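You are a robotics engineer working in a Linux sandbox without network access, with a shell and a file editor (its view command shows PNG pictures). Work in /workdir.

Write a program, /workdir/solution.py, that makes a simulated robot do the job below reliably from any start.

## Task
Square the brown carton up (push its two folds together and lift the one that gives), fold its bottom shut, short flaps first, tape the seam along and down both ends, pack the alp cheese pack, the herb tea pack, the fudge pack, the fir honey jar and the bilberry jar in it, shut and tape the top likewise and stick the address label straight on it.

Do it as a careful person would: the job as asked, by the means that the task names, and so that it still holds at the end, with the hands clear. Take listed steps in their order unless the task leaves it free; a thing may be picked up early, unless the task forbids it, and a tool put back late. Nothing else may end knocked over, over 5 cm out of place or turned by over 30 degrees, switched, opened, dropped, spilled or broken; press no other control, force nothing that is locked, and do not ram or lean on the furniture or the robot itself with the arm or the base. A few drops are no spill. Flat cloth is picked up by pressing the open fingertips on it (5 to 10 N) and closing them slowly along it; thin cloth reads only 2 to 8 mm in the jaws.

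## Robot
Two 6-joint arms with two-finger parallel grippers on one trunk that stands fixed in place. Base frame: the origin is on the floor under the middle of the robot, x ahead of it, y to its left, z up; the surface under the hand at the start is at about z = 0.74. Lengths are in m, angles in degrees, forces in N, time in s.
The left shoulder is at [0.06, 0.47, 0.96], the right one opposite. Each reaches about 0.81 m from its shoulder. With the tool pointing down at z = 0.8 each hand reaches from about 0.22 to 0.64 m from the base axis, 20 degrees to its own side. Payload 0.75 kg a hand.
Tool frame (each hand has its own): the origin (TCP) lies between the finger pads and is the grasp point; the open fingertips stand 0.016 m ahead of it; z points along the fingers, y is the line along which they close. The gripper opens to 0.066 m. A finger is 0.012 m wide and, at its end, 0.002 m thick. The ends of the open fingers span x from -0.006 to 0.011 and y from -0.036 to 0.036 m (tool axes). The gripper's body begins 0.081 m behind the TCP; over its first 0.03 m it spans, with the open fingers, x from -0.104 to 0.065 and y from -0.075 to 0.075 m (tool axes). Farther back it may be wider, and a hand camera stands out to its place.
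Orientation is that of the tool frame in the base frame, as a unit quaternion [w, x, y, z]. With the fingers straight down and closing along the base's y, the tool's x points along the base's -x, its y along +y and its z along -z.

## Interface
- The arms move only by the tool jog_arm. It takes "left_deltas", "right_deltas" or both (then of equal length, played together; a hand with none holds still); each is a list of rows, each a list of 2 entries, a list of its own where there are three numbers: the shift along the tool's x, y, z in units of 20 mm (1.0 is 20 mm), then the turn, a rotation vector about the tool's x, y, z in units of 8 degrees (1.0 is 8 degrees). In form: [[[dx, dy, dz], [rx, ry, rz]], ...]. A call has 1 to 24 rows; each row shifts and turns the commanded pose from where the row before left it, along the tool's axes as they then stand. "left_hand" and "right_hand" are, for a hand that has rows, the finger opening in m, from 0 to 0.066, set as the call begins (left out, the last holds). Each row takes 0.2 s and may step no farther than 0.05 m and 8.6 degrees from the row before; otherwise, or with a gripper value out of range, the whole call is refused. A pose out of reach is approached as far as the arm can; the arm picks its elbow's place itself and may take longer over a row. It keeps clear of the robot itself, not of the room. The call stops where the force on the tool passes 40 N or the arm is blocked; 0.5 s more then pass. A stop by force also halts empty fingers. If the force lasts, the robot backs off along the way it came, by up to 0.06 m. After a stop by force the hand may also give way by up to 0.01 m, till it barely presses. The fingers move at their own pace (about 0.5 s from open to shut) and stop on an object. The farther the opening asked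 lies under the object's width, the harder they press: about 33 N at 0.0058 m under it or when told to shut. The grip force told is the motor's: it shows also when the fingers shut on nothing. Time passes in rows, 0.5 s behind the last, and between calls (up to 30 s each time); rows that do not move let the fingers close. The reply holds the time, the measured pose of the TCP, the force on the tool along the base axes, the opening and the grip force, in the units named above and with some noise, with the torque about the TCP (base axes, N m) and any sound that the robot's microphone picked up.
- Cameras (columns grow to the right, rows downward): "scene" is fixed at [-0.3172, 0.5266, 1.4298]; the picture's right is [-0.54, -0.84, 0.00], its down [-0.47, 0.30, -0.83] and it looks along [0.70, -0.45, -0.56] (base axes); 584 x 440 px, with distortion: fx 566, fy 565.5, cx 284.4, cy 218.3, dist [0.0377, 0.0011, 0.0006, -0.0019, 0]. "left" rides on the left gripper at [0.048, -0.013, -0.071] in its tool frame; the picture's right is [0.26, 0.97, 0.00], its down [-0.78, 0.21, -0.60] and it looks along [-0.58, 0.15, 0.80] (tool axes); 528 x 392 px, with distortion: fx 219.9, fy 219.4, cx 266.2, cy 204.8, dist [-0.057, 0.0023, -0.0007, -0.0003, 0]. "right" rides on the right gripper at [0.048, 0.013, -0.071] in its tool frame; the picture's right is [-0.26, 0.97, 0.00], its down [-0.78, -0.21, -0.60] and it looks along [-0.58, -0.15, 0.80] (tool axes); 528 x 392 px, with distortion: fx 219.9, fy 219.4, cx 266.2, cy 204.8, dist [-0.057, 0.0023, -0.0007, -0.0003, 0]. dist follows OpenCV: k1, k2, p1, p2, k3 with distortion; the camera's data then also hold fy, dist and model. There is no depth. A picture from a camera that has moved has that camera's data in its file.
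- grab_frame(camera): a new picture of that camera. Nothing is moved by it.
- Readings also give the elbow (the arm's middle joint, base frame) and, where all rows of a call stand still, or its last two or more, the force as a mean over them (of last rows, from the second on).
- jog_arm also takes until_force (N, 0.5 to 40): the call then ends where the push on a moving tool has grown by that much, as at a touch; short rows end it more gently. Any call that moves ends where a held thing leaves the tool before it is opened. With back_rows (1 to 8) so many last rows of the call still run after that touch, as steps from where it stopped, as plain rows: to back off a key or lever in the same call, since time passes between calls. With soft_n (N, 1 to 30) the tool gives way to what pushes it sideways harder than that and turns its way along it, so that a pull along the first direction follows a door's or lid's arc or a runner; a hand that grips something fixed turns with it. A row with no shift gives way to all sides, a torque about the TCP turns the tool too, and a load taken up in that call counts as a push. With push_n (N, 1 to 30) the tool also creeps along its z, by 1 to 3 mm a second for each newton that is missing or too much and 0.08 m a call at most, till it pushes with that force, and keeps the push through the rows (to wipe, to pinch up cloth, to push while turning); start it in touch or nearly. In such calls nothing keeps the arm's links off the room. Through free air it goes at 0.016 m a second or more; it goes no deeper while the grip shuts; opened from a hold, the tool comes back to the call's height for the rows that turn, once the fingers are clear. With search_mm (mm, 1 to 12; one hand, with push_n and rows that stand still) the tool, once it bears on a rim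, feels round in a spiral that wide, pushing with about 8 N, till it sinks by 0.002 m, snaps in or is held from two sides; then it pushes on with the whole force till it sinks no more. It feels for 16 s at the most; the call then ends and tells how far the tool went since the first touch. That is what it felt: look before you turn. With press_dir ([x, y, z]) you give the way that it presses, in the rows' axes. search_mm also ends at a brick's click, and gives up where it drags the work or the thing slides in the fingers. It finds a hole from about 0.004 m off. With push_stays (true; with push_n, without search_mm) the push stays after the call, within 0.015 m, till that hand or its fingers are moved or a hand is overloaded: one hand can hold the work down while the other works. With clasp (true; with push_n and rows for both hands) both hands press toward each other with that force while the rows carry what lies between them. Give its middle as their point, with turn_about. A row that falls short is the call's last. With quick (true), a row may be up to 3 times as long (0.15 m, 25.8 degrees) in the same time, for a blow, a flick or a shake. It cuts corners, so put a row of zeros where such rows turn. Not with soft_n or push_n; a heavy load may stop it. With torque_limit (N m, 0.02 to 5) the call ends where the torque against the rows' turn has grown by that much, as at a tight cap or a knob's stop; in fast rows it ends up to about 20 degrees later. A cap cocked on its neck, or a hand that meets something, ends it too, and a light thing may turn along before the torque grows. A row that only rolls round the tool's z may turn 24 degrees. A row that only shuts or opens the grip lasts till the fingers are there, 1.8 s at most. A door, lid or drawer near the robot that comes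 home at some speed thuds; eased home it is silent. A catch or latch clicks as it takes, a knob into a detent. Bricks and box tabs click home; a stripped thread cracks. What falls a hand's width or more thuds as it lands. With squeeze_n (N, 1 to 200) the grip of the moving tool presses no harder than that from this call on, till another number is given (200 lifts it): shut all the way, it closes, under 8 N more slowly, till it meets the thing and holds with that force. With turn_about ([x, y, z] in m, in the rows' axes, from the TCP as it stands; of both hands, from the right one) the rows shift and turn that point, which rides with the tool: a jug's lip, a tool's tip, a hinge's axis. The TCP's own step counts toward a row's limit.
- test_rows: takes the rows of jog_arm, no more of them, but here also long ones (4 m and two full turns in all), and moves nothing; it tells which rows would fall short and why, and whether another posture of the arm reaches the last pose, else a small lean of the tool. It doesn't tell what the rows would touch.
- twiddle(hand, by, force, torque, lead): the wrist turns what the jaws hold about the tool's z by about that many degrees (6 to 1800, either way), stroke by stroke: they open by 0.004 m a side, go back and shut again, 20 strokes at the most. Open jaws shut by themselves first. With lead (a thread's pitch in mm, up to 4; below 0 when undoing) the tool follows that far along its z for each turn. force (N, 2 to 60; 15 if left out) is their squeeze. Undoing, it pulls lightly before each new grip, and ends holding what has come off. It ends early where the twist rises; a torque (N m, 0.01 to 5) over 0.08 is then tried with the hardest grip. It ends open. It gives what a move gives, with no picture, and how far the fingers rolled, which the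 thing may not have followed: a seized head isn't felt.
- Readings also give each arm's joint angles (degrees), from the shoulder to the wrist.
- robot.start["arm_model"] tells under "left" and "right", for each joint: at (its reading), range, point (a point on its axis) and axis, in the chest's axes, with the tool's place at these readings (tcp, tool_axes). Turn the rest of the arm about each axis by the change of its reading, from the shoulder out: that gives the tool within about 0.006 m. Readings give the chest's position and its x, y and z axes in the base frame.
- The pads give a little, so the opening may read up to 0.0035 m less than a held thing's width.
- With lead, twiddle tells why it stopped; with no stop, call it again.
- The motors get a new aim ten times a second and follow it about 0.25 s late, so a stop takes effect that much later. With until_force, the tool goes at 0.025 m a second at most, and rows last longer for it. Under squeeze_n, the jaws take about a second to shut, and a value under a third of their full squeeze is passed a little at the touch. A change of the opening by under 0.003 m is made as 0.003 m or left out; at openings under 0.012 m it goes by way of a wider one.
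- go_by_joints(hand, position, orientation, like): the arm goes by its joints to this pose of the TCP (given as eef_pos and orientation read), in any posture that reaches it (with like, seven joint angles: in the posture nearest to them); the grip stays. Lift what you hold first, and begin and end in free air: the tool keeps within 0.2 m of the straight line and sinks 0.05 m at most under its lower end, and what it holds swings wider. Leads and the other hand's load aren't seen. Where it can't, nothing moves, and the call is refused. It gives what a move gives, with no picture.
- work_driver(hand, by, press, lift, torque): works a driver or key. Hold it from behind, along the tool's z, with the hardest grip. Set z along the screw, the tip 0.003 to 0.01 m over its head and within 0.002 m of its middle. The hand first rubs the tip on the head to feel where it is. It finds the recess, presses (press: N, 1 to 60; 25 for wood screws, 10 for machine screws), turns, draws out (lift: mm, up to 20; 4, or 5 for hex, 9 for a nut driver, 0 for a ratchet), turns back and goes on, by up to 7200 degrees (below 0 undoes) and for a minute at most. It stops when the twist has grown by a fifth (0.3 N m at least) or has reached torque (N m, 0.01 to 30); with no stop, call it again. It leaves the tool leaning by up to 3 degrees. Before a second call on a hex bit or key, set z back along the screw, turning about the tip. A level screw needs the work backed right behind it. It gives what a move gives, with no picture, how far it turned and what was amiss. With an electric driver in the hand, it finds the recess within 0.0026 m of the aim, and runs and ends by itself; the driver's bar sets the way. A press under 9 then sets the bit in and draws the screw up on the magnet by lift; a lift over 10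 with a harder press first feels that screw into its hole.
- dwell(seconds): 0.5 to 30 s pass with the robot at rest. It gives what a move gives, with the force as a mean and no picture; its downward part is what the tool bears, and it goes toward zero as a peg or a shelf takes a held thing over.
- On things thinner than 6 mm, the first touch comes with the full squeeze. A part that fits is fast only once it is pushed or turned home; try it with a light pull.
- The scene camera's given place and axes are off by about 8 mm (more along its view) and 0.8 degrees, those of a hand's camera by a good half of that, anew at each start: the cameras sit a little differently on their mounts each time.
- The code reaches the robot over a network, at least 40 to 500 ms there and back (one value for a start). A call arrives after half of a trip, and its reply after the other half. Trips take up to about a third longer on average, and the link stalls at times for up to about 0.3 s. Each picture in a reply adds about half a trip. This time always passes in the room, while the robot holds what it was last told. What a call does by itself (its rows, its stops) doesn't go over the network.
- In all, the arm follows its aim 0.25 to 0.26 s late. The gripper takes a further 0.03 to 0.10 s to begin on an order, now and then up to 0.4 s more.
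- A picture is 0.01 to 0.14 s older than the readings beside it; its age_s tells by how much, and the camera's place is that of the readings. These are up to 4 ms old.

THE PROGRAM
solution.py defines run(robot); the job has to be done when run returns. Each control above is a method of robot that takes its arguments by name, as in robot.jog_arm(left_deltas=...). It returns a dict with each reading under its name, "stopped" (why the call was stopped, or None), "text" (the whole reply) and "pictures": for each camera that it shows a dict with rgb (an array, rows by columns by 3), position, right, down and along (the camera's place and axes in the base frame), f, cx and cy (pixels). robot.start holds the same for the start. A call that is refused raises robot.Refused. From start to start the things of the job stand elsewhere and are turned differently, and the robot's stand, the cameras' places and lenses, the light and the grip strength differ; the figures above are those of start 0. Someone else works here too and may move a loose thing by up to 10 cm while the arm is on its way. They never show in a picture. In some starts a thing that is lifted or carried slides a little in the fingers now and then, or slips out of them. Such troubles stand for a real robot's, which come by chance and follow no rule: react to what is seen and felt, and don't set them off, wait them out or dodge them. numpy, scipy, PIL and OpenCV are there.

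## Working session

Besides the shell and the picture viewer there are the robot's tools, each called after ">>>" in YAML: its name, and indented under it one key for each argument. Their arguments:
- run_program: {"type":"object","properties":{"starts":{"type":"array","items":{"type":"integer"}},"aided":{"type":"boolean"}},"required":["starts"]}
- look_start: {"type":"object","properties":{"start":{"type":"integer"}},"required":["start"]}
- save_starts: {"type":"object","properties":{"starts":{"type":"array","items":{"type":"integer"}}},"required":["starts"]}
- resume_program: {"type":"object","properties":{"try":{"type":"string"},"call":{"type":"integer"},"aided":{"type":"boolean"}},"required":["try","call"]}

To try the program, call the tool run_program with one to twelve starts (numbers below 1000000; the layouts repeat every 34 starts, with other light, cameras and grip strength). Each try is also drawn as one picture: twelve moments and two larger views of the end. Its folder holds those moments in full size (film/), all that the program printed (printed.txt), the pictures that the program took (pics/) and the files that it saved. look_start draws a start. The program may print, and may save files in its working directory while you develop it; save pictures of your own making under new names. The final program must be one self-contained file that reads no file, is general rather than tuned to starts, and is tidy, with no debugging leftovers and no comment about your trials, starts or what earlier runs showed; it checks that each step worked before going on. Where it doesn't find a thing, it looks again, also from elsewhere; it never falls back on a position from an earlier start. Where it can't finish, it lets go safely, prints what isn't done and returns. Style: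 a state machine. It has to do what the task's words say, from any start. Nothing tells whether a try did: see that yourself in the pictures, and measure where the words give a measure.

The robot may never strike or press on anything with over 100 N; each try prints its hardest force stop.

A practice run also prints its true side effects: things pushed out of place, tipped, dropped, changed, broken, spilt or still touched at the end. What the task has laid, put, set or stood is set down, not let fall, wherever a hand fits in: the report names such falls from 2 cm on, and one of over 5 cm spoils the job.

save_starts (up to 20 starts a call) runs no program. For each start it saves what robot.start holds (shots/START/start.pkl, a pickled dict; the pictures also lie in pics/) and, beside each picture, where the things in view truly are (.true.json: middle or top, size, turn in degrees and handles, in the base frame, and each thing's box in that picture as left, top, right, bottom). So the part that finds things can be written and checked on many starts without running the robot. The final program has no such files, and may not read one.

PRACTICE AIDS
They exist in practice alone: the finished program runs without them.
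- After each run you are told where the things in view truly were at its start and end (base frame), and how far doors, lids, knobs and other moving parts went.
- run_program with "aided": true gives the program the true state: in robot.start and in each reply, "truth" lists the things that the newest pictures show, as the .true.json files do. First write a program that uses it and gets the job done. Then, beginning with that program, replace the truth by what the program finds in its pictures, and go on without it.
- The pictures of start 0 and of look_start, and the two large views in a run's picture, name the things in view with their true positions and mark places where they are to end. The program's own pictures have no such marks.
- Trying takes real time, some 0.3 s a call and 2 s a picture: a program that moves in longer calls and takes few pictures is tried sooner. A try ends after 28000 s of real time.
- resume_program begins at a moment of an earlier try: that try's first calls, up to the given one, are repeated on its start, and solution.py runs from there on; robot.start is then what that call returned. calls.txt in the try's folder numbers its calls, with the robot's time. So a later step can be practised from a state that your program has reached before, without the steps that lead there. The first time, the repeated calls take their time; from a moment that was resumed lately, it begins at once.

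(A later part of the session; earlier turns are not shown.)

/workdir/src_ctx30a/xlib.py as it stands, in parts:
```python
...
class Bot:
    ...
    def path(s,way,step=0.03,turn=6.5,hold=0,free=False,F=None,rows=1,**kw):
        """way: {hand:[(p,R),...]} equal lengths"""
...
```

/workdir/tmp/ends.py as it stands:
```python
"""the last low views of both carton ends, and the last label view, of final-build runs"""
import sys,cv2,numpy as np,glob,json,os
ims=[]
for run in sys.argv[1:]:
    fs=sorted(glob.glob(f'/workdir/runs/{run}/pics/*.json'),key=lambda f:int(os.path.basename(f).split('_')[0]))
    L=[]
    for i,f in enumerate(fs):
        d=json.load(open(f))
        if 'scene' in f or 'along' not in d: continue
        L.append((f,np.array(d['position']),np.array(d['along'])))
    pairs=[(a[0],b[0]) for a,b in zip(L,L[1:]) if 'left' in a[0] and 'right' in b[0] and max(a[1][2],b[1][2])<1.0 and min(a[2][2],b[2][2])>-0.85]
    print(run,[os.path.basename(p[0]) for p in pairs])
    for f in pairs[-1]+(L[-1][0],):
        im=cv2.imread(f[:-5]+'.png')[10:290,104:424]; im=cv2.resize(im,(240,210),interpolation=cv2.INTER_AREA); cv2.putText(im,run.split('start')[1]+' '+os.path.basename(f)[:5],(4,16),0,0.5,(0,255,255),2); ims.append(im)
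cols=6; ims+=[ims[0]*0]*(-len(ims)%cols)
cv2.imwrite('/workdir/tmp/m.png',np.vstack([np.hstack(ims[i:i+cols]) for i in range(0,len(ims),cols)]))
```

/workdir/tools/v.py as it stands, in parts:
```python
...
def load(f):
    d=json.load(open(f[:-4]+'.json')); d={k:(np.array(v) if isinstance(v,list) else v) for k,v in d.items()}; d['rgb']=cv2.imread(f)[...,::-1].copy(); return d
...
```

```bash
cd /workdir; cmp solution.py sol_ctx30a.py && echo same; grep -E "While|Giving|Not done|EXC" runs/123_*/printed.txt | cut -c1-170; python3 tmp/ends.py 123_start{259,291,271,272,273,274,275,276,277,278,279,280} > /dev/null; cp tmp/m.png tmp/ends123.png; grep -n "" runs/123_start275/calls.txt | grep -i -E "stop|left the" | head; ls runs/123_start275/film
```

```text
same
runs/123_start259/printed.txt:While trying to take up the tape gun: the arm stopped: stopped in row 11 (right hand): the held thing left the tool; the commanded pose is n
runs/123_start275/printed.txt:While trying to pack the goods: the arm stopped: stopped in row 4 (left hand): the held thing left the tool; the commanded pose is now the m
runs/123_start279/printed.txt:While trying to square the carton up: a finger missed its fold.
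runs/123_start279/printed.txt:While trying to take up the goods: the arm stopped: stopped in row 7 (left hand): the held thing left the tool; the commanded pose is now th
00_0s.png
01_346s.png
02_652s.png
03_807s.png
04_945s.png
05_1020s.png
06_1137s.png
07_1197s.png
08_1305s.png
09_1335s.png
10_1375s.png
11_1440s.png
```

View /workdir/tmp/ends123.png

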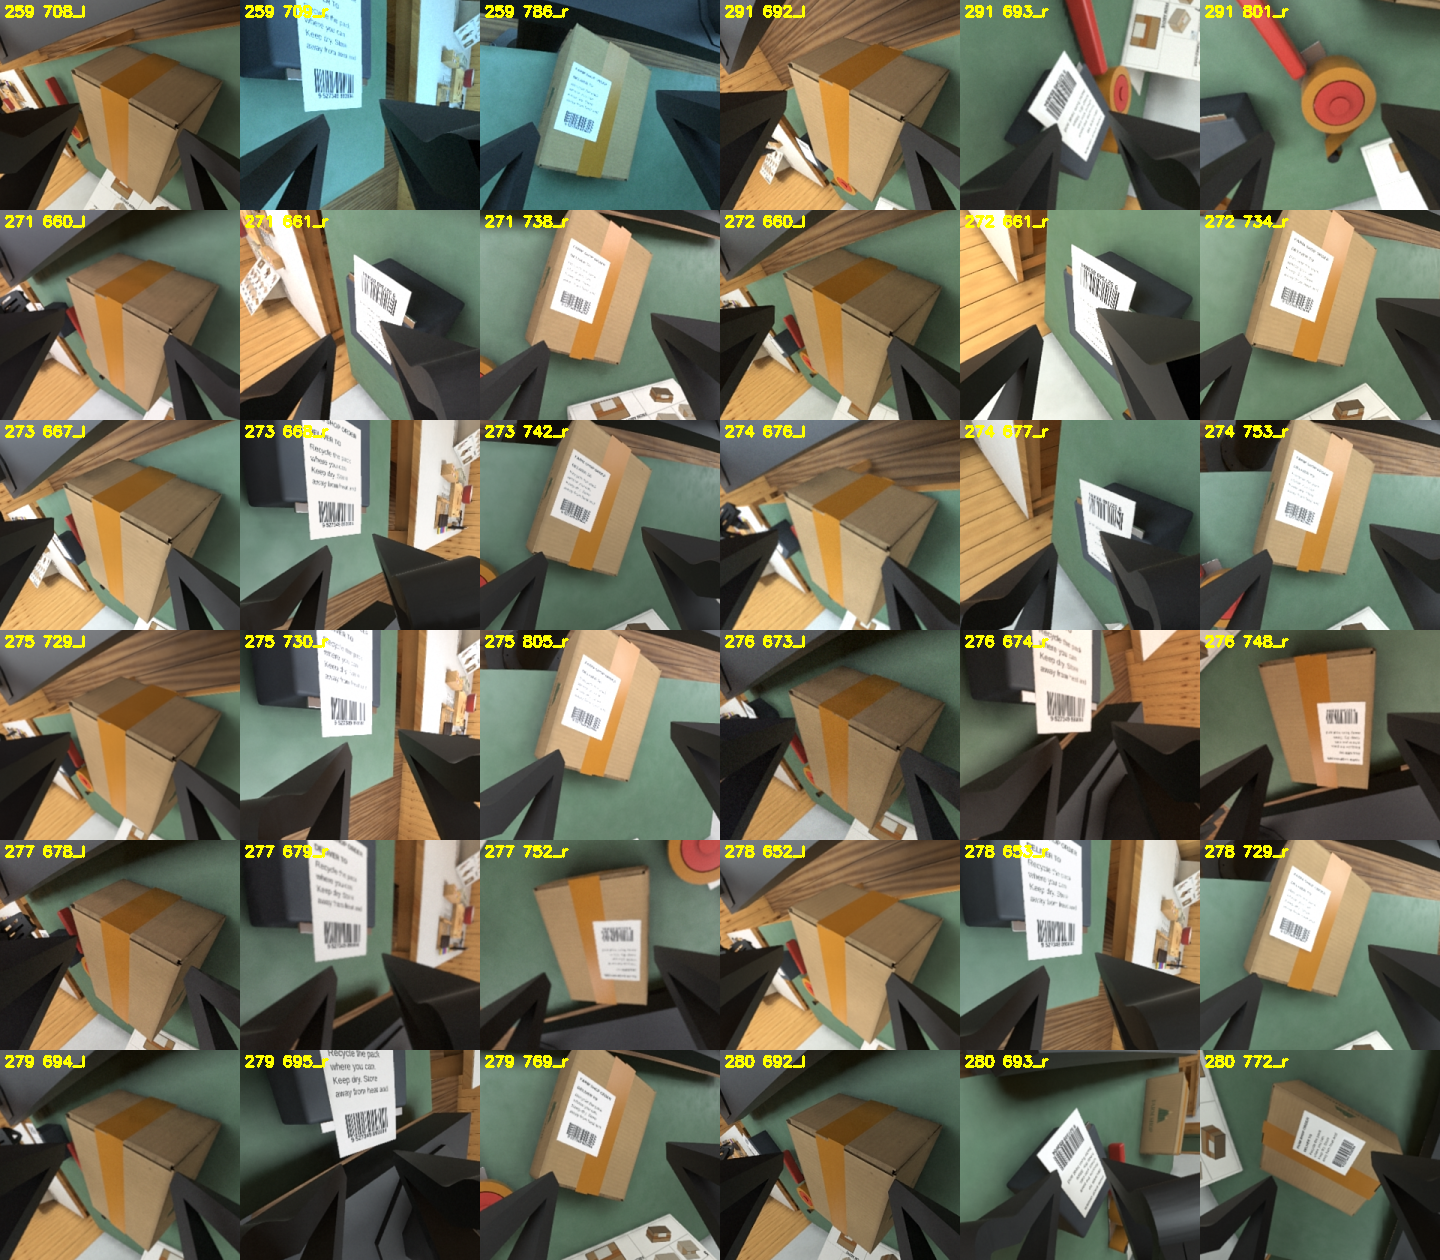

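View /workdir/runs/123_start275/film.png

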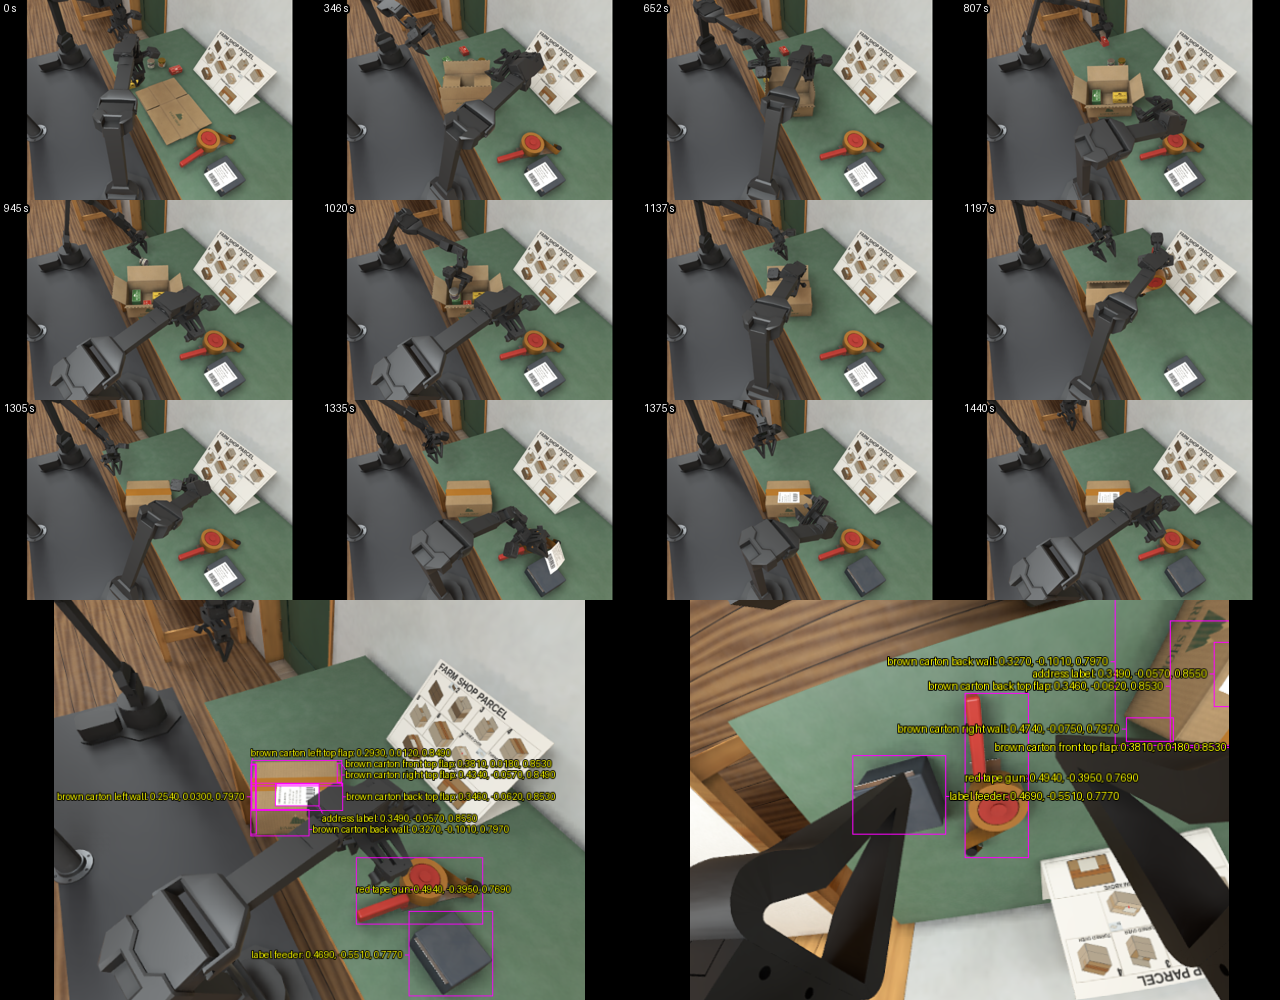

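```bash
cd /workdir; cat > tmp/inside.py <<'E'
import sys,cv2,numpy as np,glob,json,os
A,B=[],[]
for st in sys.argv[2:]:
    run=f'{sys.argv[1]}_start{st}'
    fs=sorted(glob.glob(f'/workdir/runs/{run}/pics/*.png'),key=lambda f:int(os.path.basename(f).split('_')[0]))[3:]
    num=[int(os.path.basename(f).split('_')[0]) for f in fs]; cam=[os.path.basename(f).split('_')[1][0] for f in fs]
    groups=[]
    for i in range(len(fs)):
        if i and num[i]==num[i-1]+1: groups[-1].append(i)
        else: groups.append([i])
    sig=[''.join(cam[i] for i in g) for g in groups]
    puts=[k for k in range(2,len(sig)-2) if sig[k]=='rs' and sig[k-1]=='lrs' and sig[k+1]=='lrs' and 'ls' in sig[k-3:k-1]]
    g=groups[puts[-1]+2]
    def tile(f,box,size):
        im=cv2.resize(cv2.imread(f)[box],size,interpolation=cv2.INTER_AREA); cv2.putText(im,f'{st} {os.path.basename(f)[:5]}',(4,16),0,0.5,(0,255,255),2); return im
    A+=[tile(fs[i],np.s_[0:250,100:430],(264,200)) for i in g[:2]]
    J=[(f,json.load(open(f[:-4]+'.json'))) for f in fs if 'scene' not in f]
    low=[(a[0],b[0]) for a,b in zip(J,J[1:]) if 'left' in a[0] and 'right' in b[0] and max(a[1]['position'][2],b[1]['position'][2])<1.0 and min(a[1]['along'][2],b[1]['along'][2])>-0.85]
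    B+=[tile(f,np.s_[10:290,104:424],(200,175)) for p in low[-3:-1] for f in p]
for ims,cols,n in((A,6,'m'),(B,8,'m2')):
    ims+=[ims[0]*0]*(-len(ims)%cols); cv2.imwrite(f'/workdir/tmp/{n}.png',np.vstack([np.hstack(ims[i:i+cols]) for i in range(0,len(ims),cols)]))
E
python3 tmp/inside.py 123 259 291 271 272 273 274 275 276 277 278 279 280
```

```text
(no output)
```

View /workdir/tmp/m.png

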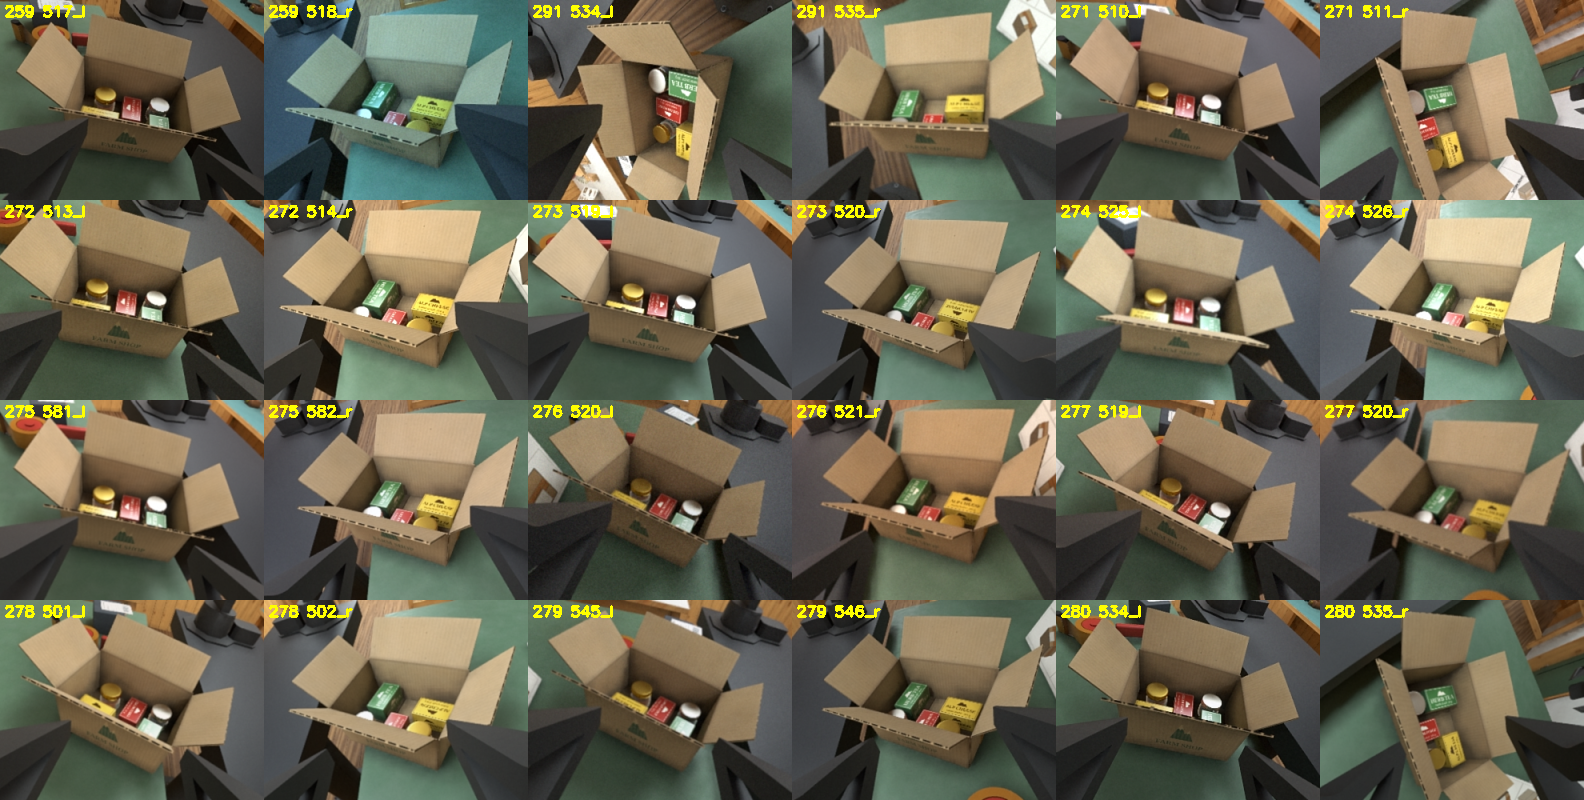

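View /workdir/tmp/m2.png

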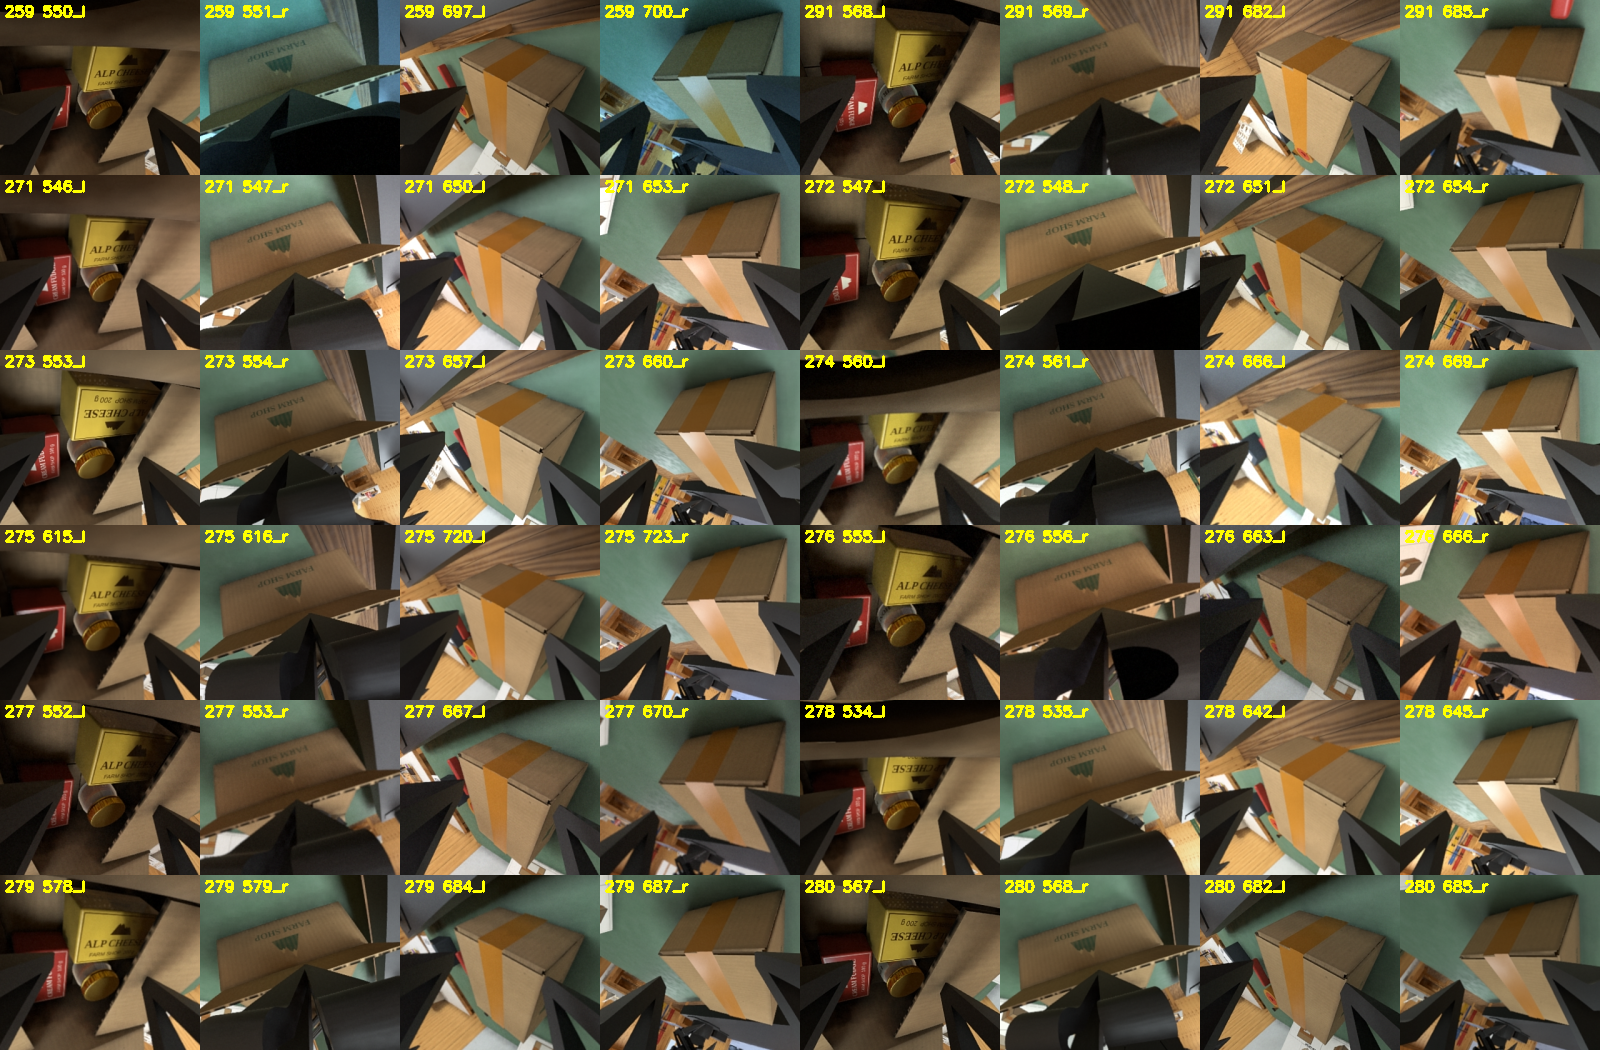

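```bash
cd /workdir; cmp solution.py runs/123_start280/solution.py && echo "same as the tried file"; grep -n -E "say\(|truth|true_(box|gun|thing|label|hang)|open\(|pickle|imread|imwrite|traceback|TODO|start [0-9]+|layout" solution.py | head; grep -n "print(" solution.py; sed -n 1,30p solution.py; python3 -m py_compile solution.py && echo compiles
```

```text
same as the tried file
2928:            print(f"Not done: the label is on, but askew by {abs(turn):.0f} degrees.")
2980:            print(f"While trying to {STATES[self.task]}: {trouble}.")
3026:        print(f"Giving up at the carton's {end}, with {self.packed} of {len(self.goods)} goods packed. "
"""Sets up a carton, packs it, tapes it shut and labels it, with two arms and their cameras.

Lengths are in m, angles in degrees, forces in N. Poses are 4 x 4 matrices in the base frame.
"""
import itertools
from collections import Counter
from contextlib import suppress
from dataclasses import dataclass, field, replace

import cv2
import numpy as np
from scipy.ndimage import map_coordinates
from scipy.spatial.transform import Rotation

X, Y, Z = np.eye(3)
TABLE = 0.74


class Trouble(Exception):
    """A step did not go as it should. then names the state to go back to, unless that is the same one."""

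    def __init__(self, message, then=None):
        super().__init__(message)
        self.then = then


class NoWay(Trouble):
    """None of the ways that were thought of is within reach and clear."""


compiles
```

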